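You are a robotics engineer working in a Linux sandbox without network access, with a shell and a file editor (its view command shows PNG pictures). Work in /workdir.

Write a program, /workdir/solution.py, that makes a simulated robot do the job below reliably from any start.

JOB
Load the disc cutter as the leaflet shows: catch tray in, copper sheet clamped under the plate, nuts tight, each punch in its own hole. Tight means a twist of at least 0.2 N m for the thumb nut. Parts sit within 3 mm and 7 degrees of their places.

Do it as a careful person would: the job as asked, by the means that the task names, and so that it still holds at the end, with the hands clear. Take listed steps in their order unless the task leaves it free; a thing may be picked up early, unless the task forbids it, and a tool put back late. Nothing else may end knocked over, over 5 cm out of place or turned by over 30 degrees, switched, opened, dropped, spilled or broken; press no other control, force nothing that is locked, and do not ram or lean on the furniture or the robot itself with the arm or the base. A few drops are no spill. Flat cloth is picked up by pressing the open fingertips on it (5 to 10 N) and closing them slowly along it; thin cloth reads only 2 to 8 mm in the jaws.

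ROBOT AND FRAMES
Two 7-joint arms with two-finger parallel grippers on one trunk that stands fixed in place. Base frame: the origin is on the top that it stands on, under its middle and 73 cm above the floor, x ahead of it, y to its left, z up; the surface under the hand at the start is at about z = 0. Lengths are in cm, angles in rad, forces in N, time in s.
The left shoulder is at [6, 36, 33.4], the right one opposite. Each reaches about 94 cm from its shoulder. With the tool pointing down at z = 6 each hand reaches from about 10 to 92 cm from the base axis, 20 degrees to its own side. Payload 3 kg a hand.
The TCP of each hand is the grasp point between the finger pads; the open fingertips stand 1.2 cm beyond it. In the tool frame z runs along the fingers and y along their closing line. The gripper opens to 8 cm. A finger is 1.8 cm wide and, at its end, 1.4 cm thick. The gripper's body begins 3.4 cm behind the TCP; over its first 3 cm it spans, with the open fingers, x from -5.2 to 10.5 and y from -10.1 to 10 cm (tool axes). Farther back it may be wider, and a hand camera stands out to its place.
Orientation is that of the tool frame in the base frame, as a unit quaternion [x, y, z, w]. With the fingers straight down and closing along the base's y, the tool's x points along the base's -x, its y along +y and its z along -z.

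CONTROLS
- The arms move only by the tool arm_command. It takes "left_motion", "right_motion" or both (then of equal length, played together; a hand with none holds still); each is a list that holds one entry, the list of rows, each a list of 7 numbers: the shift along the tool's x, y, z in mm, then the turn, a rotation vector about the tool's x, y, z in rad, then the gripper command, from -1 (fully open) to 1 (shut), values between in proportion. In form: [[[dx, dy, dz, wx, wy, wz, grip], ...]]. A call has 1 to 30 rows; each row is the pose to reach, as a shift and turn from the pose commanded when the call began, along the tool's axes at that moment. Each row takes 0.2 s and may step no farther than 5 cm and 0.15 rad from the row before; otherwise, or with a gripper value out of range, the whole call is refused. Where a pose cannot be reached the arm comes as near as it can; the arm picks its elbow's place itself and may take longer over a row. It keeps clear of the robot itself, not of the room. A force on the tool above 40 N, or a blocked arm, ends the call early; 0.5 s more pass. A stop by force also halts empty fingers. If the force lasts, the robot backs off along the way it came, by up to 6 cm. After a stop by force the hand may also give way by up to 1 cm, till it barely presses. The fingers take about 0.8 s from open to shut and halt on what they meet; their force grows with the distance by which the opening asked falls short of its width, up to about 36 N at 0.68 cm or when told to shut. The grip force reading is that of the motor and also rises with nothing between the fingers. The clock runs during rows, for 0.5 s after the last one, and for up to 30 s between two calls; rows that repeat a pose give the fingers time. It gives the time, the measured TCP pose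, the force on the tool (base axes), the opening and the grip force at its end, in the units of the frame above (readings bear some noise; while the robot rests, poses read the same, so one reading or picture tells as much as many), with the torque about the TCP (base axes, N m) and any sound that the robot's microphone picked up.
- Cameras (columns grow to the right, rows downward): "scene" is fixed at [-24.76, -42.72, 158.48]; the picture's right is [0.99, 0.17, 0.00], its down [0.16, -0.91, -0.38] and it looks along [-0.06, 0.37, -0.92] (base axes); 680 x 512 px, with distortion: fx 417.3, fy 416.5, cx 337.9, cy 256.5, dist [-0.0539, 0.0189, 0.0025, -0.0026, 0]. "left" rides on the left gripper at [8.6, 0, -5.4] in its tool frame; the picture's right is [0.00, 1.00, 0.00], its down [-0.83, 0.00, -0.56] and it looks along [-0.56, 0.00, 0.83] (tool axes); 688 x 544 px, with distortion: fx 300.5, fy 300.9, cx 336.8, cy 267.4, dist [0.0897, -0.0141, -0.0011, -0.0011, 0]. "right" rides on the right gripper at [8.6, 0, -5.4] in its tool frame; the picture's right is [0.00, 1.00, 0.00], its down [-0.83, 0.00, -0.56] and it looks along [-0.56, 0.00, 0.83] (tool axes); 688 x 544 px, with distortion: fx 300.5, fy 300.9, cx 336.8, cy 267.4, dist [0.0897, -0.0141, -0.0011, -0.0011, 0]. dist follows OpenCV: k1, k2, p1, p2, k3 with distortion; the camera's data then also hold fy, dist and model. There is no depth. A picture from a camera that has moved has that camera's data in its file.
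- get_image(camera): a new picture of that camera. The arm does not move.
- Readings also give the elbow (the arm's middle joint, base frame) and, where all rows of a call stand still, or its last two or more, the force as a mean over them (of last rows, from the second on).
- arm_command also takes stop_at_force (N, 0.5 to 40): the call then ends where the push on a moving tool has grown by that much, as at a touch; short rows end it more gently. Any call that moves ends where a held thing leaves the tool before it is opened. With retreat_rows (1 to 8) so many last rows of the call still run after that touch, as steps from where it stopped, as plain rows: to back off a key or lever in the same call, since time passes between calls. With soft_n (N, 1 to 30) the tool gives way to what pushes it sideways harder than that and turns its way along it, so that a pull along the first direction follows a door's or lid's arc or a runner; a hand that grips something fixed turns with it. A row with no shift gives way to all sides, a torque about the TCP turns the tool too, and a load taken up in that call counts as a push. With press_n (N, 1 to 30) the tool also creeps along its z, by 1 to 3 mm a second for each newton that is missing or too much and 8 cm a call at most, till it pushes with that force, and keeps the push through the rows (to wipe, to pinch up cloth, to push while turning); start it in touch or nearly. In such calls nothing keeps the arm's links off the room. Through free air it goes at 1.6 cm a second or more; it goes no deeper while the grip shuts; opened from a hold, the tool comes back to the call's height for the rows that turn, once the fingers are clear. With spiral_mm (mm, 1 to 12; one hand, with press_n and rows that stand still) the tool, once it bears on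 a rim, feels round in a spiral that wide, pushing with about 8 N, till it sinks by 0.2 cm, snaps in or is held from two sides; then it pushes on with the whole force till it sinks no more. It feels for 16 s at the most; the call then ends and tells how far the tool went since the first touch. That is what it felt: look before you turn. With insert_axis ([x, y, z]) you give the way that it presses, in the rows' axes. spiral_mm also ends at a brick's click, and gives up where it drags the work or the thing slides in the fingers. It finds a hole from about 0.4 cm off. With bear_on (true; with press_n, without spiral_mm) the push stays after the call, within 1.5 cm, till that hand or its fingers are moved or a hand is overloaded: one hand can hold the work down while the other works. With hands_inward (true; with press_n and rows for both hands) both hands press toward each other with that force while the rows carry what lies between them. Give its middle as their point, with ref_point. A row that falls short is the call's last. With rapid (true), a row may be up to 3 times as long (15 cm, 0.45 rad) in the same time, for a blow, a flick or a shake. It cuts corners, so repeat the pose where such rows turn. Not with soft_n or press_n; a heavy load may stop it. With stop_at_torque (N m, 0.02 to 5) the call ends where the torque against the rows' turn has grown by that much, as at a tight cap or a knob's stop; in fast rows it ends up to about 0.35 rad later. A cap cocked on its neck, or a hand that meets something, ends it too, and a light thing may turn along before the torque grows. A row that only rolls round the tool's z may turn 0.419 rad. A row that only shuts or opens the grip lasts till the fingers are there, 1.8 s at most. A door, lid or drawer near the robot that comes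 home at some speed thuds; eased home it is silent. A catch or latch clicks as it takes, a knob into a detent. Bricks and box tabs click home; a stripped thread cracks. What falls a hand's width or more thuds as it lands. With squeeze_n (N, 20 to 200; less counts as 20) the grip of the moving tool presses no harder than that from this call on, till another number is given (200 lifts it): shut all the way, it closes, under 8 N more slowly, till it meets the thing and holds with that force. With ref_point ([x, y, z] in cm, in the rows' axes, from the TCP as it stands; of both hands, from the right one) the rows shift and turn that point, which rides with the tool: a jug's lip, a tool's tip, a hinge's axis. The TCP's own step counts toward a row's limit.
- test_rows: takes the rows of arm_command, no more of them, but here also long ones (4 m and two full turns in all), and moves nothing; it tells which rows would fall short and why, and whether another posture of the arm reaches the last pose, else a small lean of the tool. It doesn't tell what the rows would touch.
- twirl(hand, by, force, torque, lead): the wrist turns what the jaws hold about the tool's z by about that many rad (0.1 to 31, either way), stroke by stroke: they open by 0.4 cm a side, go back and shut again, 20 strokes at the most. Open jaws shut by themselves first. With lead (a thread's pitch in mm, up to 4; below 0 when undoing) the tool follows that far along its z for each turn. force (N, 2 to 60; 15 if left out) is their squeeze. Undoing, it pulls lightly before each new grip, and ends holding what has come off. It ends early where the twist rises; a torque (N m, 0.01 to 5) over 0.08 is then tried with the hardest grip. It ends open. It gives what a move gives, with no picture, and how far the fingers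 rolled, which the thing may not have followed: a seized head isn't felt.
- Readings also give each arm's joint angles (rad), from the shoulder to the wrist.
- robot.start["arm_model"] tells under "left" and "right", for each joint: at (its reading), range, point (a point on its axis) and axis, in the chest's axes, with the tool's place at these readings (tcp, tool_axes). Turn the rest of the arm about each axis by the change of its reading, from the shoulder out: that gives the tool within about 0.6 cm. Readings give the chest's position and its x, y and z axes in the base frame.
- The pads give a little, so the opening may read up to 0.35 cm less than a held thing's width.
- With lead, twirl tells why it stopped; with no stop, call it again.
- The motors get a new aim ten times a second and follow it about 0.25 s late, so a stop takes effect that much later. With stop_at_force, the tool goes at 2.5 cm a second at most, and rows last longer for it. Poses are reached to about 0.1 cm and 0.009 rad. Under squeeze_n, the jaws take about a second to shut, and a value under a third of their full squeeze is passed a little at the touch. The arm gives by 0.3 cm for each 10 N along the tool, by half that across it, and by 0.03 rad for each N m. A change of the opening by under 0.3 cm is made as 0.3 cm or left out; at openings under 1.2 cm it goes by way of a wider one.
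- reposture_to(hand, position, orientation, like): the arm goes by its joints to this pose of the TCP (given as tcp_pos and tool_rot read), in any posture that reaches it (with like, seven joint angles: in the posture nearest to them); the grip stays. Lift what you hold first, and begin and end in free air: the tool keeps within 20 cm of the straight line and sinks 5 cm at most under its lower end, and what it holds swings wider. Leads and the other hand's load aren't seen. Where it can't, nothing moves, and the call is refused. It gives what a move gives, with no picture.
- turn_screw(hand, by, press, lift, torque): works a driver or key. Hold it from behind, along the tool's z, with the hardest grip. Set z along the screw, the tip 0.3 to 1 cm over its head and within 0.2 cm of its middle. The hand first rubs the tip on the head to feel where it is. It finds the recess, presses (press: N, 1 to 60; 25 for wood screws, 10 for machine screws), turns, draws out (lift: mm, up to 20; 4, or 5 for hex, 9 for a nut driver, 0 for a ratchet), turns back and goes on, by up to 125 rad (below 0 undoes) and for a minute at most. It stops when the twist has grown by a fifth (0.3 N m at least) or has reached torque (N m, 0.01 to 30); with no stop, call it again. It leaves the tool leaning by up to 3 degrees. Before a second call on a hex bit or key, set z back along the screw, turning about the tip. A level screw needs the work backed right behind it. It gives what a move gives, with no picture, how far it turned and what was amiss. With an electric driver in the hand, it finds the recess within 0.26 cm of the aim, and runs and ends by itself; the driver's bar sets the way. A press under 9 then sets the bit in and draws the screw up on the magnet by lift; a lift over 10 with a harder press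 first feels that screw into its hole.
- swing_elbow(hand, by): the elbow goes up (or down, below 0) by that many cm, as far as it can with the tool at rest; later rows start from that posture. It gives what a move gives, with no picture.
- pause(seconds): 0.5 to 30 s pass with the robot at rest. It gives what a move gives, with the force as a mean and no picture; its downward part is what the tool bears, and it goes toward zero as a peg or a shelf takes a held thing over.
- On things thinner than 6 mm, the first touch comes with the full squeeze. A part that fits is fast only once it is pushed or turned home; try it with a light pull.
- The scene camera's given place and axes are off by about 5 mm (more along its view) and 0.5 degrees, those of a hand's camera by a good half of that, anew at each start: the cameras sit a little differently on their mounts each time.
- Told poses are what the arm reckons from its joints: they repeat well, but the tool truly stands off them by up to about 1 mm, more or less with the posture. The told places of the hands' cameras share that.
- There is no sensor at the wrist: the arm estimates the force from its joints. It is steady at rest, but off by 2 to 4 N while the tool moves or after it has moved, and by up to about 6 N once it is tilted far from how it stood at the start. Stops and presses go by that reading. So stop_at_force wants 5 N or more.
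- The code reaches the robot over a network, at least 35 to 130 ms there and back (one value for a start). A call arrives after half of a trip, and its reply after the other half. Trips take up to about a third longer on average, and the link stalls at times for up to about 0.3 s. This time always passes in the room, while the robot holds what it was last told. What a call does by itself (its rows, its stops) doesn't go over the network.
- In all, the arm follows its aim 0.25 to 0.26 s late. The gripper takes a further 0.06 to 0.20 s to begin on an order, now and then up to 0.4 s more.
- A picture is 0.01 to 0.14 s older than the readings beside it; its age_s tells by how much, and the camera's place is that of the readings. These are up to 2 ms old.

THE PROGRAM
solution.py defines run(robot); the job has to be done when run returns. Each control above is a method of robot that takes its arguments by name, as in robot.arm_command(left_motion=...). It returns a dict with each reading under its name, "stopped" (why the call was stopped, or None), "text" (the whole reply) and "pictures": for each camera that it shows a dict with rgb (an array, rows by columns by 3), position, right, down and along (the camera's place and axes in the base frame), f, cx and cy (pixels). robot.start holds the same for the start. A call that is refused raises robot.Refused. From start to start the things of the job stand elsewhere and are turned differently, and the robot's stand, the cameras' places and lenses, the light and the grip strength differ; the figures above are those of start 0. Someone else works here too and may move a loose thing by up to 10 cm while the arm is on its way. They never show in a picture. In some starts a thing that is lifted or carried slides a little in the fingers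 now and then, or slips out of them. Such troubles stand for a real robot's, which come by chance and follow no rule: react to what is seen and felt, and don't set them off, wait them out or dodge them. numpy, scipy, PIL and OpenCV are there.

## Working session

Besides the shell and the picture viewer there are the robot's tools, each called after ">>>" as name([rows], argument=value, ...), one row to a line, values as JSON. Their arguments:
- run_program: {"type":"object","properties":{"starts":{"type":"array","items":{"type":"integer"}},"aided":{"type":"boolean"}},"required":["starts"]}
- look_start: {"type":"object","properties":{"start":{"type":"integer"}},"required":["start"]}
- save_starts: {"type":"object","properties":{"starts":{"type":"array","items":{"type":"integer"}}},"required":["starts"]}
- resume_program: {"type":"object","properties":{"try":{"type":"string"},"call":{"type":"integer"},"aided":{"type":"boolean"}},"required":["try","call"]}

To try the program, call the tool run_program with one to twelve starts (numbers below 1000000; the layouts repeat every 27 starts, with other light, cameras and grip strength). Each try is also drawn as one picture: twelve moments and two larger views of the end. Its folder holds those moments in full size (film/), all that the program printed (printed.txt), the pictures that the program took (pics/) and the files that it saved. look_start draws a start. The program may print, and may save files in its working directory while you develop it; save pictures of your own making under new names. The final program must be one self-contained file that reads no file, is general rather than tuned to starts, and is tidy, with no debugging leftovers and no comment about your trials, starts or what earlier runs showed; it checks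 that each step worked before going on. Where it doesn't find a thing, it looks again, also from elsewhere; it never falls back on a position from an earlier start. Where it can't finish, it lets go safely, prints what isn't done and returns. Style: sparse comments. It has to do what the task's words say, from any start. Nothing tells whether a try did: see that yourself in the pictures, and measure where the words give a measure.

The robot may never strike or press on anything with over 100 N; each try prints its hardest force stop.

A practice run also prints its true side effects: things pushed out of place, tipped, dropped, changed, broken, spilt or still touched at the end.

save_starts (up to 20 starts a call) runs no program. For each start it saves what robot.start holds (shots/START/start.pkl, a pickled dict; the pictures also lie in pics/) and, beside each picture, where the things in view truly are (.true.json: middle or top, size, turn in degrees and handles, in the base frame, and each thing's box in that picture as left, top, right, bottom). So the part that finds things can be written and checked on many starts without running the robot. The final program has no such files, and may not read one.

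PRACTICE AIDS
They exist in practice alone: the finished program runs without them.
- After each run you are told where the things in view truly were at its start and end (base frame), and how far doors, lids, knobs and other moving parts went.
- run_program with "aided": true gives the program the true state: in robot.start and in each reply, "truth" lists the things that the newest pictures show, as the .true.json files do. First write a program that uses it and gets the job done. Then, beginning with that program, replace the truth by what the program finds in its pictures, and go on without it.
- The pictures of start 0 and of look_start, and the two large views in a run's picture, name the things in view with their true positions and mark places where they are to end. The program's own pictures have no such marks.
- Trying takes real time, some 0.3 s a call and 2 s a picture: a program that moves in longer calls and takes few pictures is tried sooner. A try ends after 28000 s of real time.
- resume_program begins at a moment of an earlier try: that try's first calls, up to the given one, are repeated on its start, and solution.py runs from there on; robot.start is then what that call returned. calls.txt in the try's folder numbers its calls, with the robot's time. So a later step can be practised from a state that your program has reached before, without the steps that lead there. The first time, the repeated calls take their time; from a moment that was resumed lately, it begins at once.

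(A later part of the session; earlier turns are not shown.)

```bash
cd /workdir && cat src/f_drive.py z_debug.py
```

```text
# ---------------------------------------------------------------- driving an arm

class Link:
    """The robot and its latest readings."""

    def __init__(self, robot):
        self.robot, self.reading = robot, robot.start

    def call(self, name, **arguments):
        reply = getattr(self.robot, name)(**arguments)
        if 'time_s' in reply:
            self.reading = reply
        if 'left the tool' in (reply.get('stopped') or ''):
            raise Trouble('a part slipped out of the fingers')
        return reply


class Arm:
    def __init__(self, link, name):
        start = link.robot.start
        self.link, self.name = link, name
        self.chain = Chain(start['arm_model'][name], pose(start['chest position'], np.array(start['chest axes']).T))
        self.side = np.sign(self.chain.shoulder[1])
        self.lens, self.other = Lens(), None
        self.opening, self.load = 8.0, NOTHING

    def read(self, what):
        return np.array(self.link.reading[f'{self.name}_{what}'], float)

    @property
    def tool(self):
        return pose(self.read('tcp_pos'), Rotation.from_quat(self.read('tool_rot')).as_matrix())

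    @property
    def joints(self):
        return self.read('joint angles')

    @property
    def width(self):
        return float(self.read('width'))

    def rows(self, goals, pace):
        """Rows that lead through the goals in straight lines, pace cm to a row."""
        here, last, rows = inverse(self.tool), np.eye(4), []
        for goal in goals:
            goal = here @ goal
            shift, twist = goal[:3, 3] - last[:3, 3], rotvec(last[:3, :3].T @ goal[:3, :3])
            count = max(1, math.ceil(np.linalg.norm(shift) / pace), math.ceil(np.linalg.norm(twist) / 0.1))
            for part in np.arange(1, count + 1) / count:
                axes = last[:3, :3] @ Rotation.from_rotvec(part * twist).as_matrix()
                rows.append([*(10 * (last[:3, 3] + part * shift)).tolist(), *rotvec(axes).tolist(), 1 - self.opening / 4])
            last = goal
        return rows

    def command(self, rows, **options):
        return self.link.call('arm_command', **{self.name + '_motion': [rows]}, **options)

    def move(self, *goals, pace=2.5, rest=0, **options):
        """Straight moves; returns why they were stopped, or None."""
        rows = self.rows(goals, pace)
        while len(rows) + rest > 30:
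            pace *= 1.3
            rows = self.rows(goals, pace)
        return self.command(rows + rows[-1:] * rest, **options)['stopped']

    def wait(self, count=1, **options):
        return self.command([[0, 0, 0, 0, 0, 0, 1 - self.opening / 4]] * count, **options)['stopped']

    def ease(self, *goals, pace=0.5, force=8):
        """Straight moves that end at a touch; True if the tool got there."""
        before = self.read('contact_force')
        stopped = self.move(*goals, pace=pace, rest=1, stop_at_force=force)
        if stopped and np.linalg.norm(self.read('contact_force') - before) < 0.5 * force and len(goals) == 1:
            self.move(*goals, pace=min(pace, 0.2), rest=1, stop_at_force=force)
        distance, angle = apart(self.tool, goals[-1])
        return distance < 0.3 and angle < 2

    def jaws(self, opening, **options):
        if opening != self.opening:
            self.opening = float(opening)
            self.wait(2, **options)

    def reaches(self, *goals):
        reply = self.link.call('test_rows', **{self.name + '_motion': [self.rows(goals, 3.0)[:30]]})
        return 'fall short' not in reply['text']

    def swing(self, q):
        """Go by the joints to a posture; False where the robot refuses."""
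        goal = self.chain.forward(q[None])[0][0]
        try:
            reply = self.link.call('reposture_to', hand=self.name, position=goal[:3, 3].tolist(), like=q.tolist(),
                                   orientation=Rotation.from_matrix(goal[:3, :3]).as_quat().tolist())
        except self.link.robot.Refused:
            return False
        if reply['stopped']:
            raise Trouble(f'the {self.name} arm was stopped on its way: {reply["stopped"]}')
        return True

    def look(self):
        self.wait()
        picture = self.link.call('get_image', camera=self.name)['pictures'][self.name]
        return View(picture, self.lens, self.tool, self.width)



import pickle, time, traceback
D = dict(n=0, truth=[], views=[], t0=time.process_time())
SIZES = {'ten': 1.0, 'twelve': 1.2, 'fourteen': 1.4, 'sixteen': 1.6, 'nineteen': 1.9, 'twenty-two': 2.2}
def shape_of(t):
    n = t['name']
    return PUNCHES[SIZES[n.split()[0]]] if 'punch' in n else {'catch tray': TRAY, 'copper sheet': SHEET, 'guide plate': PLATE, 'thumb nut': NUT, 'disc cutter base': CUTTER}.get(n)
def say(*a):
    with open('log.txt', 'a') as f: print(f"[{D['n']} {D.get('t', 0):.0f}s cpu{time.process_time() - D['t0']:.0f}]", *a, file=f)
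def r2(v, n=2): return np.round(np.asarray(v, float), n).tolist()
def err(p):
    if p.T is None: return f'{p.name}: none'
    ts = [t for t in D['truth'] if shape_of(t) is p.shape]
    s = f'{p.name} at{r2(p.middle - D["job"].bench.board[:3, 3], 1)} tilt {tilt_of(p.T):.0f} s{p.score:.2f}'
    if not ts: return s
    t = min(ts, key=lambda t: np.linalg.norm(p.middle - t['centre']))
    s += f' ERR{r2(p.middle - t["centre"])} truetilt {t["tilt"]}'
    if p.shape in (TRAY, PLATE, SHEET, CUTTER): s += f' dyaw {(heading(p.T) - t["yaw"]) % 180 - 90:.1f}'
    return s
_call = Link.call
def call(self, name, **kw):
    D['n'] += 1
    try: r = getattr(self.robot, name)(**kw)
    except self.robot.Refused as e:
        say('REFUSED', name, str(e)[:150]); raise
    if 'truth' in r and name == 'get_image': D['truth'] = r['truth']
    if 'time_s' in r: D['t'] = r['time_s']
    if r.get('stopped') or name == 'twirl' or 'spiral_mm' in kw or 'sound' in r.get('text', ''):
        a = D['job'].arm.name
        say('  stop', name, {k: v for k, v in kw.items() if k in ('stop_at_force', 'torque', 'press_n')}, '|', (r['stopped'] or '').split(';')[0].replace('the force on the tool changed by as much as was asked', 'touch').replace('stopped in ', '')[:90], '| tcp', r2(np.array(r[a + '_tcp_pos']) - D['job'].bench.board[:3, 3]) if D['job'].bench.board is not None else '', 'F', r[a + '_contact_force'], 'w', r[a + '_width'],
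            [l[:150] for l in r['text'].splitlines() if not l.startswith(('left_', 'right_', 'chest', 'time_s', 'stopped', 'left joints', 'right joints'))][:3])
    if name == 'test_rows' and 'fall short' in r['text']: say('  test_rows', r['text'][:200])
    class Fake:
        def __getattr__(s, n): return lambda **k: r
    real, self.robot = self.robot, Fake()
    try: return _call(self, name, **kw)
    finally: self.robot = real
Link.call = call
_look = Arm.look
def look(self):
    v = _look(self); v.n = D['n']; j = D['job']; b = j.bench
    D['views'].append(dict(n=D['n'], hand=self.name, tool=v.tool, width=v.width, mount=self.lens.mount.copy(), white=self.lens.white, truth=D['truth'], tag=traceback.extract_stack()[-2].name,
        held=j.held and b.parts.index(j.held), grip=j.held and j.grip.tool, joints=(j.left.joints, j.right.joints),
        state=dict(board=b.board, leaflet=b.leaflet, cutter=b.cutter.T, cloth=[(c.T, c.half) for c in b.cloth], parts=[(p.T, p.done) for p in b.parts])))
    return v
Arm.look = look
def wrap(cls, name, after, before=None):
    f = getattr(cls, name)
    def g(self, *a, **k):
        if before: before(self, *a, **k)
        r = f(self, *a, **k); after(self, r, *a, **k); return r
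    setattr(cls, name, g)
def after_survey(j, r):
    b = j.bench; say('SURVEY', err(b.cutter), 'leaflet', None if b.leaflet is None else r2((inverse(b.board) @ b.leaflet)[:2, 3], 1))
    seen = {}
    for v in D['views'][-30:]:
        for t in v['truth']:
            if shape_of(t): seen[(t['name'], tuple(np.round(np.array(t['centre']) / 2)) if 'nut' in t['name'] else 0)] = t
    keep, D['truth'] = D['truth'], list(seen.values())
    for p in b.parts:
        if not p.done: say('   ', err(p))
    D['truth'] = keep
wrap(Job, 'survey', after_survey)
def lean_of(T): return f'yaw {math.degrees(math.atan2(-T[1, 0], -T[0, 0])):.0f} lean {math.degrees(math.asin(np.clip(T[2, 0], -1, 1))):.0f}'
wrap(Job, 'carry_out', lambda j, r, m: say('  ->', 'DONE' if m.part.done else 'not done', err(m.part)),
     lambda j, m: say('MOVE', m.part.name, m.arm.name, 'final' if m.final else 'aside' + str(r2(m.place.T[:3, 3] - j.bench.board[:3, 3], 1)), f'cost {m.grip.cost:.1f}+{m.pick.cost:.1f}+{m.place.cost:.1f}', 'pick', lean_of(m.pick.T @ m.grip.tool), 'RELAY' * bool(m.grip.relay) + 'ASKEW' * m.grip.askew, 'place', lean_of(m.place.T @ (m.grip.relay or m.grip).tool), 'grip', r2(m.grip.approach[:3, 3])))
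wrap(Bench, 'track', lambda b, r, p, v: say('  track', err(p)))
wrap(Bench, 'check_seat', lambda b, r, p, v: say('  seat', r, err(p), 'rel', r2((inverse(b.cutter.T) @ p.T)[:3, 3])))
def before_sight(j, final): D['g'] = j.grip.tool
def after_sight(j, r, final):
    p = j.held; d = inverse(j.grip.tool) @ D['g']
    say('  sight', err(p), 'change', r2((inverse(j.grip.tool) @ pose(p.shape.middle) - inverse(D['g']) @ pose(p.shape.middle))[:3, 3]), f'{math.degrees(rotvec(d[:3, :3])[1]):.1f}', 'w', j.arm.width, '| cutter', err(j.bench.cutter).split('ERR')[-1] if final else '')
wrap(Job, 'sight', after_sight, before_sight)
wrap(Job, 'lower', lambda j, r, g, f: say('  lower', r, 'short', r2(j.arm.tool[:3, 3] - (g @ j.grip.tool)[:3, 3]), 'F', r2(j.arm.read('contact_force'), 1)))
wrap(Planner, 'travel', lambda p, r, g: r or say('  NO WAY', p.arm.name, r2(p.arm.joints), r2(g)))
_init = Job.__init__
def init(self, robot):
    D['job'] = self; _init(self, robot)
Job.__init__ = init
_tinit = Trouble.__init__
def tinit(self, *a): say('TROUBLE', *a); Exception.__init__(self, *a)
Trouble.__init__ = tinit
_run = run
def run(robot):
    try: _run(robot)
    finally:
        pickle.dump(dict(views=D['views'], start={k: v for k, v in robot.start.items() if k not in ('pictures',)}), open('views.pkl', 'wb')); say('END'); print(D['n'], 'calls', len(D['views']), 'pictures', D.get('t'), 's, cpu', round(time.process_time() - D['t0']))
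```

```bash
cd /workdir && cat > solution.py <<'EOF'
def run(robot):
    def jaws(g, **k):
        row = [[[0, 0, 0, 0, 0, 0, g]] * 8]
        r = robot.arm_command(left_motion=row, right_motion=row, **k)
        return r['left_finger_force'], r['right_finger_force']
    a = jaws(1); jaws(0)
    b = jaws(1, squeeze_n=20); jaws(0)
    c = jaws(1, squeeze_n=200); jaws(0)
    print(a, b, c)
EOF
```

```text
(no output)
```

>>> run_program(starts=[5,13,0], aided=true)

```text
start 5: the program ran to its end; ended at 17 s after 6 calls; force stops 0; side effects: none; picture: runs/029_start5/film.png
truly, at the start (base frame, cm): catch tray middle [18.2, -6.2, 1.3], turned -60.0 degrees; copper sheet middle [29.0, 29.1, 2.2], turned -90.0 degrees; guide plate middle [44.4, 7.0, 2.3], turned -80.0 degrees; ten millimetre punch middle [43.6, 29.1, 3.5], turned -90.0 degrees; fourteen millimetre punch middle [25.3, -17.1, 3.5], turned 45.0 degrees; sixteen millimetre punch middle [50.2, 25.8, 0.8], turned 91.0 degrees; nineteen millimetre punch middle [30.6, -10.2, 3.5], turned 126.0 degrees; twenty-two millimetre punch middle [15.8, 14.2, 2.6], turned 131.0 degrees; thumb nut middle [49.0, 35.1, 1.3], turned -87.0 degrees; leaflet middle [62.3, 10.2, 13.3], turned -93.0 degrees; blue cloth middle [45.1, -36.8, 1.6], its own corners [[49.8, -46.9, 0.5], [44.6, -37.2, 0.1], [36.0, -25.8, 0.1], [51.8, -38.8, 0.1]], 26% lying open; disc cutter base middle [33.6, 9.1, 4.5], turned -90.0 degrees; green work board middle [35.6, 9.1, 1.2], turned -90.0 degrees
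truly, at the end (base frame, cm): catch tray middle [18.2, -6.2, 1.3], turned -60.0 degrees; copper sheet middle [29.0, 29.1, 2.2], turned -90.0 degrees; guide plate middle [44.4, 7.0, 2.3], turned -80.0 degrees; ten millimetre punch middle [43.6, 29.1, 3.5], turned -90.0 degrees; fourteen millimetre punch middle [25.3, -17.1, 3.5], turned 45.0 degrees; sixteen millimetre punch middle [50.2, 25.8, 0.8], turned 91.0 degrees; nineteen millimetre punch middle [30.6, -10.2, 3.5], turned 126.0 degrees; twenty-two millimetre punch middle [15.8, 14.2, 2.6], turned 131.0 degrees; thumb nut middle [49.0, 35.1, 1.3], turned -87.0 degrees; leaflet middle [62.3, 10.2, 13.3], turned -93.0 degrees; blue cloth middle [45.1, -36.8, 1.6], its own corners [[49.8, -46.9, 0.5], [44.6, -37.2, 0.1], [36.0, -25.8, 0.1], [51.8, -38.8, 0.1]], 26% lying open; disc cutter base middle [33.6, 9.1, 4.5], turned -90.0 degrees; green work board middle [35.6, 9.1, 1.2], turned -90.0 degrees
(15.6, 14.7) (15.8, 15.7) (15.6, 15.4)

start 13: the program ran to its end; ended at 18 s after 6 calls; force stops 0; side effects: none; picture: runs/029_start13/film.png
truly, at the start (base frame, cm): catch tray middle [25.3, -11.4, 1.8], turned -90.0 degrees; copper sheet middle [24.0, 29.1, 2.2], turned -90.0 degrees; guide plate middle [39.1, 9.1, 2.3], turned -90.0 degrees; ten millimetre punch middle [38.6, 29.1, 3.5], turned -90.0 degrees; twelve millimetre punch middle [38.6, -6.3, 3.5], turned -90.0 degrees; fourteen millimetre punch middle [33.0, -18.3, 3.5], turned 148.0 degrees; sixteen millimetre punch middle [34.1, 44.4, 2.6], turned 154.0 degrees; nineteen millimetre punch middle [52.6, -19.6, 2.6], turned 51.0 degrees; twenty-two millimetre punch middle [50.9, 33.4, 2.6], turned 60.0 degrees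; thumb nut middle [34.6, 35.6, 1.7], turned 77.0 degrees; thumb nut middle [53.3, 40.6, 0.8], turned -29.0 degrees; leaflet middle [54.5, 6.8, 13.3], turned -91.0 degrees; disc cutter base middle [28.6, 9.1, 4.5], turned -90.0 degrees; green work board middle [30.6, 9.1, 1.2], turned -90.0 degrees
truly, at the end (base frame, cm): catch tray middle [25.3, -11.4, 1.8], turned -90.0 degrees; copper sheet middle [24.0, 29.1, 2.2], turned -90.0 degrees; guide plate middle [39.1, 9.1, 2.3], turned -90.0 degrees; ten millimetre punch middle [38.6, 29.1, 3.5], turned -90.0 degrees; twelve millimetre punch middle [38.6, -6.3, 3.5], turned -90.0 degrees; fourteen millimetre punch middle [33.0, -18.3, 3.5], turned 148.0 degrees; sixteen millimetre punch middle [34.1, 44.4, 2.6], turned 154.0 degrees; nineteen millimetre punch middle [52.6, -19.6, 2.6], turned 51.0 degrees; twenty-two millimetre punch middle [50.9, 33.4, 2.6], turned 60.0 degrees; thumb nut middle [34.6, 35.6, 1.7], turned 77.0 degrees; thumb nut middle [53.3, 40.6, 0.8], turned -29.0 degrees; leaflet middle [54.5, 6.8, 13.3], turned -91.0 degrees; disc cutter base middle [28.6, 9.1, 4.5], turned -90.0 degrees; green work board middle [30.6, 9.1, 1.2], turned -90.0 degrees
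(31.3, 28.8) (23.6, 16.7) (32.1, 31.9)

start 0: the program ran to its end; ended at 17 s after 6 calls; force stops 0; side effects: none; picture: runs/029_start0/film.png
truly, at the start (base frame, cm): catch tray middle [22.2, -18.0, 1.8], turned -165.0 degrees; copper sheet middle [24.0, 24.1, 2.2], turned -90.0 degrees; guide plate middle [16.0, 3.1, 1.1], turned -94.0 degrees; ten millimetre punch middle [38.6, 24.1, 3.5], turned -90.0 degrees; fourteen millimetre punch middle [39.5, 3.5, 3.5], turned -20.0 degrees; sixteen millimetre punch middle [44.2, 10.2, 2.6], turned 72.0 degrees; nineteen millimetre punch middle [42.2, -18.2, 3.5], turned -152.0 degrees; twenty-two millimetre punch middle [36.2, 40.9, 2.6], turned -88.0 degrees; thumb nut middle [11.8, 18.3, 0.8], turned -135.0 degrees; thumb nut middle [33.9, 31.9, 1.7], turned -133.0 degrees; leaflet middle [57.0, 5.2, 13.3], turned -89.0 degrees; green work board middle [30.6, 4.1, 1.2], turned -90.0 degrees; disc cutter base middle [28.6, 4.1, 4.5], turned -90.0 degrees; blue cloth middle [40.1, -41.9, 1.6], its own corners [[44.8, -51.9, 0.5], [39.6, -42.2, 0.1], [31.0, -30.8, 0.1], [46.8, -43.8, 0.1]], 26% lying open
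truly, at the end (base frame, cm): catch tray middle [22.2, -18.0, 1.8], turned -165.0 degrees; copper sheet middle [24.0, 24.1, 2.2], turned -90.0 degrees; guide plate middle [16.0, 3.1, 1.1], turned -94.0 degrees; ten millimetre punch middle [38.6, 24.1, 3.5], turned -90.0 degrees; fourteen millimetre punch middle [39.5, 3.5, 3.5], turned -20.0 degrees; sixteen millimetre punch middle [44.2, 10.2, 2.6], turned 72.0 degrees; nineteen millimetre punch middle [42.2, -18.2, 3.5], turned -152.0 degrees; twenty-two millimetre punch middle [36.2, 40.9, 2.6], turned -88.0 degrees; thumb nut middle [11.8, 18.3, 0.8], turned -135.0 degrees; thumb nut middle [33.9, 31.9, 1.7], turned -133.0 degrees; leaflet middle [57.0, 5.2, 13.3], turned -89.0 degrees; green work board middle [30.6, 4.1, 1.2], turned -90.0 degrees; disc cutter base middle [28.6, 4.1, 4.5], turned -90.0 degrees; blue cloth middle [40.1, -41.9, 1.6], its own corners [[44.8, -51.9, 0.5], [39.6, -42.2, 0.1], [31.0, -30.8, 0.1], [46.8, -43.8, 0.1]], 26% lying open
(24.7, 27.7) (0.1, 17.4) (28.4, 27.9)
```

```bash
cd /workdir && cat src/e_find.py
```

```text
# ---------------------------------------------------------------- finding things

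CORE = np.outer(np.linspace(0.6, 4.4, 8), Z)


class Chart:
    """A grid over the bench on which several views are laid over each other."""

    CELL = 0.25

    def __init__(self, frame, views, screens=()):
        grid = np.meshgrid(np.arange(-34, 40, self.CELL), np.arange(-56, 52, self.CELL), 0, indexing='ij')
        self.frame, self.views, self.weights = frame, views, []
        self.points = apply(frame, np.stack(grid, -1)[:, :, 0]).astype(np.float32)
        coarse = self.points[2::4, 2::4] + 2 * Z
        for view in views:
            weight = ramp(np.linalg.norm(coarse - view.eye, axis=2), 75, 25)
            weight *= ~hidden(coarse.reshape(-1, 3), view.eye, screens).reshape(weight.shape)
            self.weights.append(np.kron(weight, np.ones((4, 4))).astype(np.float32))

    def blend(self, read, z):
        """The mean of what read(view, pixels) gives at a height, over the views that show each cell."""
        total, count = 0, 0.05
        for view, weight in zip(self.views, self.weights):
            pixels = view.project(self.points + np.multiply.outer(z, Z))
            weight = weight * cv2.erode(view.shows(pixels).astype(np.uint8), None)
            total, count = total + read(view, pixels) * weight, count + weight
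        return np.array(total / count, np.float32, ndmin=3)

    def tinted(self, tint, z):
        return self.blend(lambda view, pixels: sample(view.tint(tint), pixels), z)

    def lines(self, z):
        """The direction of edges, as the cosine and sine of twice the angle."""
        def read(view, pixels):
            dx, dy = np.gradient(np.log(sample(view.balanced, pixels) + 0.05), axis=(0, 1))
            power = (dx * dx + dy * dy).sum(2) + 1e-6
            return np.array([(dx * dx - dy * dy).sum(2), 2 * (dx * dy).sum(2)]) / power * ramp(power ** 0.5, 0.02, 0.14)

        return ndimage.gaussian_filter(self.blend(read, z), (0, 0.8, 0.8))

    def stamp(self, shape, T):
        """How the shape shows on the chart when its middle is over the centre cell."""
        half = math.ceil((np.linalg.norm(shape.points - shape.middle, axis=1).max() + 1.3) / self.CELL)
        if shape.tint:
            ticks = np.arange(-half, half + 1) * self.CELL
            cells = np.stack(np.meshgrid(ticks, ticks, 0, indexing='ij'), -1)[:, :, 0]
            distance = np.min([solid.distance(cells) for solid in shape.solids(T)], 0)
            inside, around = distance < 0, (distance > 0.5) & (distance < 1.2)
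            return [inside / inside.sum() - 0.6 * around / around.sum()]
        marks = apply(T, shape.marks)[..., :2]
        marks = marks[np.abs(marks[:, 0]).max(1) < half * self.CELL]
        along = unit(marks[:, 1] - marks[:, 0])
        cells = tuple((marks[:, 0] / self.CELL + half).round().astype(int).T)
        stamps = np.zeros((2, 2 * half + 1, 2 * half + 1))
        np.add.at(stamps[0], cells, (along[:, 1] ** 2 - along[:, 0] ** 2) / len(marks))
        np.add.at(stamps[1], cells, -2 * along[:, 0] * along[:, 1] / len(marks))
        return stamps

    def search(self, shape, evidence, attitudes, z, count, least=0.0):
        """Likely poses of the shape with its middle at height z, the best first."""
        poses = [pose(axes=axes) @ pose(-shape.middle) for axes in attitudes]
        best, which = np.full(self.points.shape[:2], -1.0), np.zeros(self.points.shape[:2], int)
        for i, T in enumerate(poses):
            score = sum(cv2.filter2D(layer, -1, stamp, borderType=cv2.BORDER_CONSTANT)
                        for layer, stamp in zip(evidence, self.stamp(shape, T)))
            which[score > best] = i
            best = np.maximum(best, score)
        cells = np.argwhere((best == ndimage.maximum_filter(best, 9)) & (best > least))
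        cells = sorted(map(tuple, cells), key=lambda cell: -best[cell])[:count]
        z = np.broadcast_to(z, best.shape)
        return [pose(self.points[cell] + z[cell] * Z, self.frame[:3, :3]) @ poses[which[cell]] for cell in cells]


def first(items):
    return items[0]


def headings(step, low=0, high=360, axes=np.eye(3)):
    return [turn(Z, angle) @ axes for angle in np.arange(low, high, step)]


def spun(shape, T, axes):
    """The pose with the shape turned about its middle, in its own axes."""
    return T @ pose(shape.middle, axes) @ pose(-shape.middle)


def best_fit(shape, poses, views, spread=LOOSE, others=(), reaches=HOMING):
    """The agreement and pose of the best of the fits that begin at these poses."""
    fits = [fit(shape, T, views, spread, reaches, others) for T in poses]
    return max(((agreement(shape, T, views, others)[0], T) for T in fits), key=first, default=(0, None))


def nearest_views(views, point, count=6):
    seeing = [view for view in views if view.shows(view.project(point[None]))[0]]
    return sorted(seeing, key=lambda view: np.linalg.norm(view.eye - point))[:count]


def filling(T, views, others):
    """How black the pictures are along a punch's axis; few views count for less."""
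    points, total, count = apply(T, CORE), 0.0, 0.7
    for view in views:
        pixels = view.project(points)
        side_on = np.linalg.norm(np.cross(unit(view.eye - points[4]), T[:3, 2]))
        seen = (view.shows(pixels) & ~hidden(points, view.eye, others)) * ramp(side_on, 0.25, 0.6)
        dark = np.max([sample(view.tint('black'), pixels + shift) for shift in ((3, 0), (-3, 0), (0, 3), (0, -3))], 0)
        total, count = total + (dark * seen).mean(), count + seen.mean()
    return total / count


def number_seen(size, T, views, others=()):
    """Evidence that a punch's white number is at its top (above 0) or at its other end (below 0)."""
    ticks = np.linspace(-0.7, 0.7, 35) * size
    face = np.stack(np.meshgrid(ticks, ticks, 0), -1)[:, :, 0]
    inner = np.linalg.norm(face, axis=2) < 0.3 * size
    evidence, weight = 0.0, 0.5
    for view in views:
        for sign, z in ((1, PUNCH_LENGTH), (-1, 0)):
            points = apply(T, face + z * Z)
            sight = view.eye - apply(T, z * Z)
            height = sign * T[:3, 2] @ sight / (sight @ sight) * size * view.focal[0]
            pixels = view.project(points)
            if height > 6 and view.shows(pixels[inner]).all():
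                seen = ~hidden(points[inner], view.eye, others)
                bright = np.log(sample(view.balanced, pixels).mean(2) + 0.08)
                strokes_ = cv2.morphologyEx(bright, cv2.MORPH_TOPHAT, np.ones((9, 9), np.uint8))[inner]
                share = ramp(height, 6, 16) * ramp(seen.mean(), 0.3, 0.8)
                evidence += sign * share * (2 * ramp(np.percentile(strokes_, 90), 0.08, 0.3) - 1)
                weight += share
    return evidence / weight


class Part:
    def __init__(self, name, shape, size=None):
        self.name, self.shape, self.size = name, shape, size
        self.T, self.home, self.score, self.twist, self.failures = None, None, 0.0, 0.0, 0
        self.tried = self.done = False

    @property
    def middle(self):
        return apply(self.T, self.shape.middle)

    def solids(self):
        return [] if self.T is None else self.shape.solids(self.T)


class Bench:
    """Where everything is."""

    def __init__(self, trunk):
        self.trunk, self.board, self.leaflet, self.cloth = trunk, None, None, []
        self.cutter, self.tray = Part('cutter base', CUTTER), Part('catch tray', TRAY)
        self.sheet, self.plate = Part('copper sheet', SHEET), Part('guide plate', PLATE)
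        self.nuts = [Part('thumb nut', NUT), Part('thumb nut', NUT)]
        self.punches = [Part(f'{size * 10:.0f} mm punch', shape, size) for size, shape in PUNCHES.items()]
        self.parts = [self.tray, self.sheet, self.plate, *self.nuts, *self.punches]

    def room(self):
        if self.board is None:
            return [block(-90, 120, 56, 90, 0, 150), block(44, 120, -90, 90, 0, 27), block(0, 44, -90, 90, 0, 11)]
        leaflet = self.board @ pose((15, 0, 0)) if self.leaflet is None else self.leaflet
        walls = [block(-90, 90, 52.3, 90, 0, 150), block(40.5, 90, -90, 90, 0, 150)]
        return [wall.placed(self.board) for wall in walls] + LEAFLET.solids(leaflet) + self.cloth

    def supports(self):
        fixed = [] if self.board is None else [solid.placed(self.board) for solid in BOARD.blocks + RACKS + BATTENS]
        return [block(-20, 120, -90, 90, -10, 0)] + fixed

    def things(self, *without):
        return [solid for part in [self.cutter] + self.parts if part not in without for solid in part.solids()]

    def screens(self, *without):
        return self.things(*without) + self.supports()[1:] + self.room()[2:3]

    def ground(self, points, *without):
        """The height of what a thing would rest on at these places."""
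        height = np.zeros(points.shape[:-1])
        for solid in self.supports()[1:] + self.things(self.tray, *self.nuts, *self.punches, *without):
            if not solid.round:
                level = np.concatenate([points[..., :2], np.full_like(points[..., :1], solid.T[2, 3])], -1)
                height = np.where(solid.distance(level) < 0, np.maximum(height, solid.T[2, 3] + solid.half[2]), height)
        return height

    def levelled(self, part, T):
        """The nearest pose in which the part lies or stands flat on what is under it."""
        shape, quarter = part.shape, round(tilt_of(T) / 90)
        flat = T[:3, 2] * [1, 1, 0] if quarter == 1 else (1 - quarter) * Z
        level = pose(apply(T, shape.middle), swing_onto(T[:3, 2], flat) @ T[:3, :3]) @ pose(-shape.middle)
        rest = self.ground(apply(level, shape.points), part).max()
        if part.size and quarter != 1:
            rest = SHEET_TOP if rest > DIE_TOP else min(self.ground(level[None, :3, 3], part)[0], BOARD_TOP)
        return moved(level, (rest - apply(level, np.concatenate(shape.bodies))[:, 2].min()) * Z)

    def settled(self, part, T, views):
        """The pose made exactly level, unless the views show that the part leans."""
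        shape, others = part.shape, self.screens(part)
        level = fit(shape, self.levelled(part, T), views, LEVEL, (4, 3, 2), others)
        even = np.ptp(self.ground(apply(level, 1.3 * (shape.points - shape.middle) + shape.middle), part)) < 0.05
        allowance = 0.25 if even or part.size and abs(T[2, 2]) > 0.7 else 0.04
        return level if agreement(shape, level, views, others)[0] > agreement(shape, T, views, others)[0] - allowance else T

    def find_board(self, views):
        chart = Chart(pose((30, 6, 0)), views)
        poses = chart.search(BOARD, chart.tinted('green', BOARD_TOP), headings(4, -24, 25), BOARD.middle[2], 2, 0.2)
        score, T = best_fit(BOARD, poses, views, LEVEL, reaches=(14, 9, 5, 3))
        self.board = T if score > 0.2 else None
        return score > 0.2

    def seats(self, part):
        """Where the part belongs."""
        if part.shape is NUT:
            studs = [self.cutter.T @ pose((0, y, PLATE_TOP)) for y in (STUD_Y, -STUD_Y)]
            others = [nut for nut in self.nuts if nut.done and nut is not part]
            return [T for T in studs if all(apart(T, nut.T)[0] > 3 for nut in others)]
        height = {TRAY: SLOT_FLOOR, SHEET: DIE_TOP}.get(part.shape, SHEET_TOP)
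        return [self.cutter.T @ pose((0, HOLE_Y.get(part.size, 0), height))]

    def move_cutter(self, T):
        for part in self.parts:
            if part.done:
                part.T = T @ inverse(self.cutter.T) @ part.T
        self.cutter.T = T

    def face(self):
        """What shows best where the cutter is, and its pose in the cutter's frame."""
        return (self.plate, pose(SHEET_TOP * Z)) if self.plate.done else (self.cutter, pose())

    def track_cutter(self, views, spread=(0.5, 0.5, 0.12, 0.1, 0.1, 2)):
        """Correct the cutter's pose; False if the views show that it isn't there."""
        face, offset = self.face()
        others, known = self.screens(face), self.cutter.T @ offset
        T = fit(face.shape, known, views, np.minimum(spread, (0.12, 0.12, 0.08, 1, 1, 0.4)), (4, 3, 2), others)
        score, count = agreement(face.shape, T, views, others)
        far_score, far = best_fit(face.shape, [known], views, spread, others)
        if far_score > score + 0.05:
            score, T = far_score, far
        if count > 50 and score > 0.4:
            self.move_cutter(T @ inverse(offset))
        return count < 110 or score > 0.4

    def find_cutter(self, views):
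        if self.cutter.T is not None and self.track_cutter(views, LEVEL):
            return True
        (face, offset), chart = self.face(), Chart(self.board, views, self.trunk)
        top = PLATE_TOP if self.plate.done else DIE_TOP
        poses = chart.search(face.shape, chart.lines(top), headings(3, -45, 46), apply(offset, face.shape.middle)[2], 3)
        score, T = best_fit(face.shape, poses, views, LEVEL)
        if score > 0.3:
            self.move_cutter(T @ inverse(offset))
        return score > 0.3

    def find_surroundings(self, views):
        chart = Chart(self.board, views, self.trunk)
        lower_edge = Shape([block(-0.1, 0.1, -21, 21, 0, 0.1)], marks=[rectangle(0, 0.01, -21, 21, 0)])
        lines = chart.lines(0.5) * (apply(inverse(self.board), chart.points)[..., 0] > 14.6)
        poses = chart.search(lower_edge, lines, headings(1.5, -15, 16), 0.05, 3)
        poses = [T @ pose((x, y, 0)) for T in poses for x in (-0.7, 0) for y in (-1.5, 0, 1.5)]
        score, T = best_fit(LEAFLET, poses, views[:8], LEVEL, self.trunk, (6, 4, 2))
        self.leaflet = T if score > 0.3 else None
        blue = cv2.morphologyEx(np.uint8(chart.tinted('blue', 1.0)[0] > 0.5), cv2.MORPH_OPEN, np.ones((7, 7)))
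        blue = chart.points[(blue > 0) & (chart.points @ self.board[:3, 1] - self.board[:3, 3] @ self.board[:3, 1] < -26)]
        heaps = (((0, 0, 0), 2.5), ((2.5, 2.5, 0), 4.5)) if len(blue) > 1500 else ()
        self.cloth = [Solid(pose(), blue.min(0) + inset, blue.max(0) - inset + top * Z) for inset, top in heaps]

    def find_large(self, chart, part, heights):
        shape, poses = part.shape, []
        for z in heights:
            evidence = chart.tinted(shape.tint, z) if shape.tint else chart.lines(z)
            middle = z - (shape.middle[2] if shape is PLATE else 0)
            poses += chart.search(shape, evidence, headings(5, 0, 180 if shape is SHEET else 360), middle, 2, 0.08)
        if shape is PLATE:
            poses += [spun(shape, T, turn(Z, 180)) for T in poses]
        others = self.screens(part)
        poses = [T for T in poses if gap(apply(T, shape.middle[None]), self.things(part)) > -0.2]
        score, T = best_fit(shape, poses, chart.views, others=others, reaches=(9, 5, 3))
        if score > 0.35:
            views = nearest_views(chart.views, apply(T, shape.middle))
            part.T, part.score = self.settled(part, fit(shape, T, views, LOOSE, others=others), views), score

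    def is_free(self, point):
        local = apply(inverse(self.board), point)
        return abs(local[1]) < 50 and local[0] < 38 and gap(point[None], self.things(self.tray) + self.trunk + self.room()[:3]) > 0.2

    def could_rest(self, part, T):
        points = apply(T, part.shape.points)
        clear = gap(points, self.things(self.tray, part) + self.room()[:3] + self.trunk) > -0.35
        return clear and (points[:, 2] - self.ground(points, part)).min() < 0.8

    def find_nuts(self, chart):
        z = self.ground(chart.points) + 0.9
        brass = chart.tinted('brass', z) * (np.abs(z - 3.2) > 0.01)
        found = []
        for T in chart.search(NUT, brass, [np.eye(3)], z, 6, 0.25):
            middle = apply(T, NUT.middle)
            views = nearest_views(chart.views, middle, 4)
            if self.is_free(middle):
                tilts = [np.eye(3), turn(X, 180)] + headings(90, axes=turn(Y, 45)) + headings(45, axes=turn(Y, 90))
                poses = [spun(NUT, T, axes) for axes in tilts]
                _, T = best_fit(NUT, poses, views, (1, 1, 0.5, 20, 20, 20), self.screens(), (5, 3, 2))
                flipped = T @ pose(1.94 * Z, turn(X, 180))
                found.append((*best_fit(NUT, [T, flipped], views, LOOSE, self.screens(), (4, 3, 2)), views))
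        found.sort(key=first, reverse=True)
        for part in (nut for nut in self.nuts if nut.T is None):
            found = [nut for nut in found if nut[0] > 0.4 and self.is_free(apply(nut[1], NUT.middle))]
            if found:
                part.T, part.score = self.settled(part, *found[0][1:]), found[0][0]

    def find_punches(self, chart):
        usual, others = PUNCHES[1.4], self.screens()
        ground = self.ground(chart.points)
        standing = np.min([chart.tinted('black', z) for z in (2.6, 3.5, 4.4)], 0)
        poses = chart.search(PUNCHES[1.0], standing, [np.eye(3)], np.minimum(ground, BOARD_TOP) + 2.6, 12, 0.12)
        lying = chart.tinted('black', ground + 0.8)
        poses += chart.search(usual, lying, headings(15, 0, 180, turn(Y, 90)), ground + 0.8, 10, 0.25)
        missing = [part for part in self.punches if part.T is None]
        found = []
        for T in poses:
            views = nearest_views(chart.views, apply(T, usual.middle), 5)
            spread = (1, 1, 0.2, 1, 1, 1) if tilt_of(T) < 45 else (1, 1, 0.4, 8, 8, 10)
            if self.is_free(apply(T, usual.middle)):
                _, better = max((best_fit(PUNCHES[size], [T], views, spread, others, (7, 5)) for size in (1.2, 1.9)), key=first)
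                if filling(better, chart.views, others) > 0.3:
                    fits = [best_fit(part.shape, [T, better], views, spread, others, (5, 4, 3)) for part in missing]
                    fits = [(score * self.could_rest(part, T), T) for (score, T), part in zip(fits, missing)]
                    score, T = max(fits, key=first)
                    found.append((score * filling(T, chart.views, others), T, fits, views))
        kept = []
        for punch in sorted(found, key=first, reverse=True):
            taken = [solid for other in kept for solid in usual.solids(other[1])]
            if punch[0] > 0.25 and len(kept) < len(missing) and gap(apply(punch[1], CORE), taken) > 0.2:
                kept.append(punch)
        scores = np.array([[score for score, _ in punch[2]] for punch in kept]).reshape(len(kept), len(missing))
        for i, k in zip(*linear_sum_assignment(-scores)):
            part, T, views = missing[k], kept[i][2][k][1], kept[i][3]
            outward = (apply(T, usual.middle) - self.board[:3, 3]) @ T[:3, 2]
            if tilt_of(T) > 45 and number_seen(part.size, T, chart.views, others) + 0.15 * np.sign(outward) < 0:
                T = spun(part.shape, T, turn(X, 180))
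            part.T, part.score = self.settled(part, T, views), kept[i][0]

    def find_parts(self, views):
        """Look for every part whose place is not known."""
        chart = Chart(self.board, views, self.trunk + self.room()[2:3])
        for part, heights in ((self.tray, [1.7]), (self.sheet, [0.5, 2.2, SHEET_TOP]), (self.plate, [1.4, 2.1, 2.9, PLATE_TOP])):
            if part.T is None:
                self.find_large(chart, part, heights)
        if any(part.T is None for part in self.nuts):
            self.find_nuts(chart)
        if any(part.T is None for part in self.punches):
            self.find_punches(chart)

    def track(self, part, views):
        """Correct the pose of a part that lies about; False if the views don't show it there."""
        level = min(tilt_of(part.T), abs(tilt_of(part.T) - 90)) < 0.8
        spread = (0.6, 0.6, 0.1, 0.3, 0.3, 4) if level else (0.5, 0.5, 0.2, 4, 4, 5)
        others = self.screens(part)
        part.T = fit(part.shape, part.T, views, spread, HOMING[2 * (len(views) > 1):], others)
        part.score = agreement(part.shape, part.T, views[-1:], others)[0]
        return part.score > 0.4 / len(views)

    def check_seat(self, part, views):
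        """Whether the views show the part in its seat. A nut may stand anywhere on its stud."""
        seat = min(self.seats(part), key=lambda T: apart(T, part.T)[0])
        others, round_ = self.screens(part), part.shape not in (TRAY, SHEET, PLATE)
        spread = (0.05, 0.05, 0.7, 2, 2, 1) if round_ else (0.4, 0.4, 0.05 + 0.5 * (part is self.plate), 0.5, 0.5, 3)
        poses = [part.T] + [moved(seat, z * Z) for z in ((0, 0.6, 1.2) if round_ else ())]
        part.score, part.T = best_fit(part.shape, poses, views, spread, others, (6, 4, 3, 2))
        x, y, z = (inverse(seat) @ part.T)[:3, 3]
        turned = 0 if round_ else abs((heading(part.T) - heading(seat) + 90) % 180 - 90)
        allowed = 0.6 if part is self.plate else 0.19 if part is self.sheet and not part.done else 0.25
        return (part.score > (0.35 if round_ else 0.48) and max(turned, tilt_of(part.T)) < 4 and math.hypot(x, y) < allowed
                and -0.35 < z < (1.25 if part.shape is NUT else 0.28))

    def take_as_seated(self, part, views):
        """Count the part as done if it is in its seat. The plate can lie so low only with the studs in its holes."""
        seated = self.check_seat(part, views)
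        if seated and part is self.plate:
            self.move_cutter(upright(part.T) @ pose((self.cutter.T[2, 3] - part.T[2, 3]) * Z))
        part.done = seated
        return seated
```

```bash
cd /workdir && cat src/a_head.py ed.py
```

```text
"""Loads a disc cutter: catch tray, copper sheet, guide plate, two thumb nuts and six punches.

Lengths are in cm. Every part is found with the hand cameras, and each grasp is chosen with a
model of the arms and of what stands on the bench.
"""
import copy
import functools
import itertools
import math

import cv2
import numpy as np
from scipy import ndimage
from scipy.optimize import linear_sum_assignment
from scipy.sparse.csgraph import dijkstra
from scipy.spatial.transform import Rotation

HANDS = ('left', 'right')
X, Y, Z = np.eye(3)
NOTHING = np.zeros((0, 3))

# The cutter's frame: origin on the bench under the base, x toward the back stop, y toward the small holes.
BOARD_TOP, SLOT_FLOOR, DIE_TOP, STUD_TOP = 0.9, 1.2, 5.1, 8.0
SHEET_TOP, PLATE_TOP = 5.2, 6.4
STUD_Y = 8.6
HOLE_Y = {1.0: 5.9, 1.2: 4.1, 1.4: 2.1, 1.6: -0.1, 1.9: -2.55, 2.2: -5.3}
PUNCH_LENGTH, NUT_RADIUS, NUT_HEIGHT = 5.2, 1.3, 1.5
TAB_X, TRAY_RUN, NUT_DROP = -4.85, 6.3, 0.8
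FINGERTIP, HOVER = 1.2, 7.0


class Trouble(Exception):
    """A step did not come off; the caller may look again and retry."""


# ---------------------------------------------------------------- geometry

def turn(axis, degrees):
    return cv2.Rodrigues(np.asarray(axis, float) * math.radians(degrees))[0]


def unit(v):
    return np.asarray(v, float) / np.maximum(np.linalg.norm(v, axis=-1, keepdims=True), 1e-9)


def ramp(value, zero, one):
    return np.clip((value - zero) / (one - zero), 0, 1)


def pose(position=(0, 0, 0), axes=None):
    T = np.eye(4)
    T[:3, 3] = position
    if axes is not None:
        T[:3, :3] = axes
    return T


def twisted(x):
    """The pose for a shift and a rotation vector."""
    return pose(x[:3], cv2.Rodrigues(np.array(x[3:6], float))[0])


def apply(T, points):
    return np.asarray(points, float) @ T[:3, :3].T + T[:3, 3]


def inverse(T):
    return pose(-T[:3, :3].T @ T[:3, 3], T[:3, :3].T)


def moved(T, shift):
    return pose(T[:3, 3] + shift, T[:3, :3])


def rotvec(R):
    return Rotation.from_matrix(R).as_rotvec()


def heading(T):
    return math.degrees(math.atan2(T[1, 0], T[0, 0]))


def tilt_of(T):
    return math.degrees(math.acos(np.clip(T[2, 2], -1, 1)))


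def upright(T):
    return pose(T[:3, 3], turn(Z, heading(T)))


def swing_onto(a, b):
    """The shortest turn that takes direction a to direction b."""
    hinge = np.cross(unit(a), unit(b))
    return turn(unit(hinge) if hinge.any() else X, math.degrees(math.acos(np.clip(unit(a) @ unit(b), -1, 1))))


def tool_axes(yaw, lean=0.0):
    """Fingers down with the camera facing along yaw; a positive lean lifts the camera's side."""
    return turn(Z, yaw) @ turn(Y, lean) @ np.diag([-1.0, 1.0, -1.0])


def box_surface(low, high, step):
    ticks = [np.linspace(a, b, max(2, math.ceil((b - a) / step) + 1)) for a, b in zip(low, high)]
    grid = np.stack(np.meshgrid(*ticks, indexing='ij'), -1).reshape(-1, 3)
    return grid[(np.isclose(grid, low) | np.isclose(grid, high)).any(1)]


class Solid:
    """A box, or a cylinder along z, given by its bounds in a frame."""

    def __init__(self, T, low, high, round_=False):
        low, high = np.array(low, float), np.array(high, float)
        self.T, self.half, self.round = T @ pose((low + high) / 2), (high - low) / 2, round_

    def placed(self, T):
        return Solid(T @ self.T, -self.half, self.half, self.round)

    def grown(self, margin):
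        return Solid(self.T, -self.half - margin, self.half + margin, self.round)

    def distance(self, points):
        local = np.abs((points - self.T[:3, 3]) @ self.T[:3, :3])
        if self.round:
            d = np.stack([np.hypot(local[..., 0], local[..., 1]) - self.half[0], local[..., 2] - self.half[2]], -1)
        else:
            d = local - self.half
        return np.linalg.norm(np.maximum(d, 0), axis=-1) + np.minimum(d.max(-1), 0)

    def surface(self, step=0.7):
        points = box_surface(-self.half, self.half, step)
        if self.round:
            radius = np.maximum(np.hypot(points[:, 0], points[:, 1]), self.half[0])
            points[:, :2] *= (self.half[0] / radius)[:, None]
        return apply(self.T, points)


def block(x0, x1, y0, y1, z0, z1):
    return Solid(pose(), (x0, y0, z0), (x1, y1, z1))


def rod(T, radius, z0, z1):
    return Solid(T, (-radius, -radius, z0), (radius, radius, z1), True)


def hidden(points, eye, solids):
    """Which of the points (n, 3) the solids hide from the eye."""
    if not len(solids):
        return np.zeros(len(points), bool)
    frames = np.array([solid.T for solid in solids])
    half = np.array([solid.half * ([0.92, 0.92, 1] if solid.round else 1) for solid in solids])[:, None] - 0.03
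    start = (points - frames[:, None, :3, 3]) @ frames[:, :3, :3]
    way = (eye - points) @ frames[:, :3, :3] + 1e-9
    enter, leave = (-np.sign(way) * half - start) / way, (np.sign(way) * half - start) / way
    near = np.maximum(np.maximum(enter[..., 0], enter[..., 1]), enter[..., 2])
    far = np.minimum(np.minimum(leave[..., 0], leave[..., 1]), leave[..., 2])
    return ((near < far) & (far > 0) & (near < 1)).any(0)


def gap(points, solids, radii=0.0, most=7.0):
    """Least distance from each set of points (..., n, 3), taken as spheres, to the solids, up to most."""
    flat, radii = points.reshape(-1, 3), np.broadcast_to(radii, points.shape[:-1]).ravel()
    least, far = np.full(len(flat), float(most)), most + radii.max(initial=0)
    x, y, z = np.ascontiguousarray(flat.T)
    for solid in solids:
        (cx, cy, cz), (ex, ey, ez) = solid.T[:3, 3], np.abs(solid.T[:3, :3]) @ solid.half + far
        near = np.flatnonzero((z < cz + ez) & (np.abs(x - cx) < ex) & (np.abs(y - cy) < ey))
        if len(near):
            least[near] = np.minimum(least[near], solid.distance(flat[near]) - radii[near])
    return least.reshape(points.shape[:-1]).min(-1, initial=most)


def carried(frames, points):
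    """The points as they lie in each of several frames."""
    return points @ frames[..., :3, :3].swapaxes(-1, -2) + frames[..., None, :3, 3]


def apart(A, B):
    """The distance and the angle in degrees between two poses."""
    return np.linalg.norm(A[:3, 3] - B[:3, 3]), math.degrees(np.linalg.norm(rotvec(A[:3, :3].T @ B[:3, :3])))
import os; os.chdir('/workdir')
def sub(f,a,b,n=1):
    f=f if os.path.exists(f) else [os.path.join('src',x) for x in os.listdir('src') if x.startswith(f+'_')][0]
    s=open(f).read(); assert s.count(a)>=1,(f,a); assert n==0 or s.count(a)==n,(f,a,s.count(a)); open(f,'w').write(s.replace(a,b))
def between(f,a,b,new):
    f=f if os.path.exists(f) else [os.path.join('src',x) for x in os.listdir('src') if x.startswith(f+'_')][0]
    s=open(f).read(); assert s.count(a)==1,(f,a,s.count(a)); i=s.index(a); k=s.index(b,i+1) if b else len(s); open(f,'w').write(s[:i]+new+s[k:])
```

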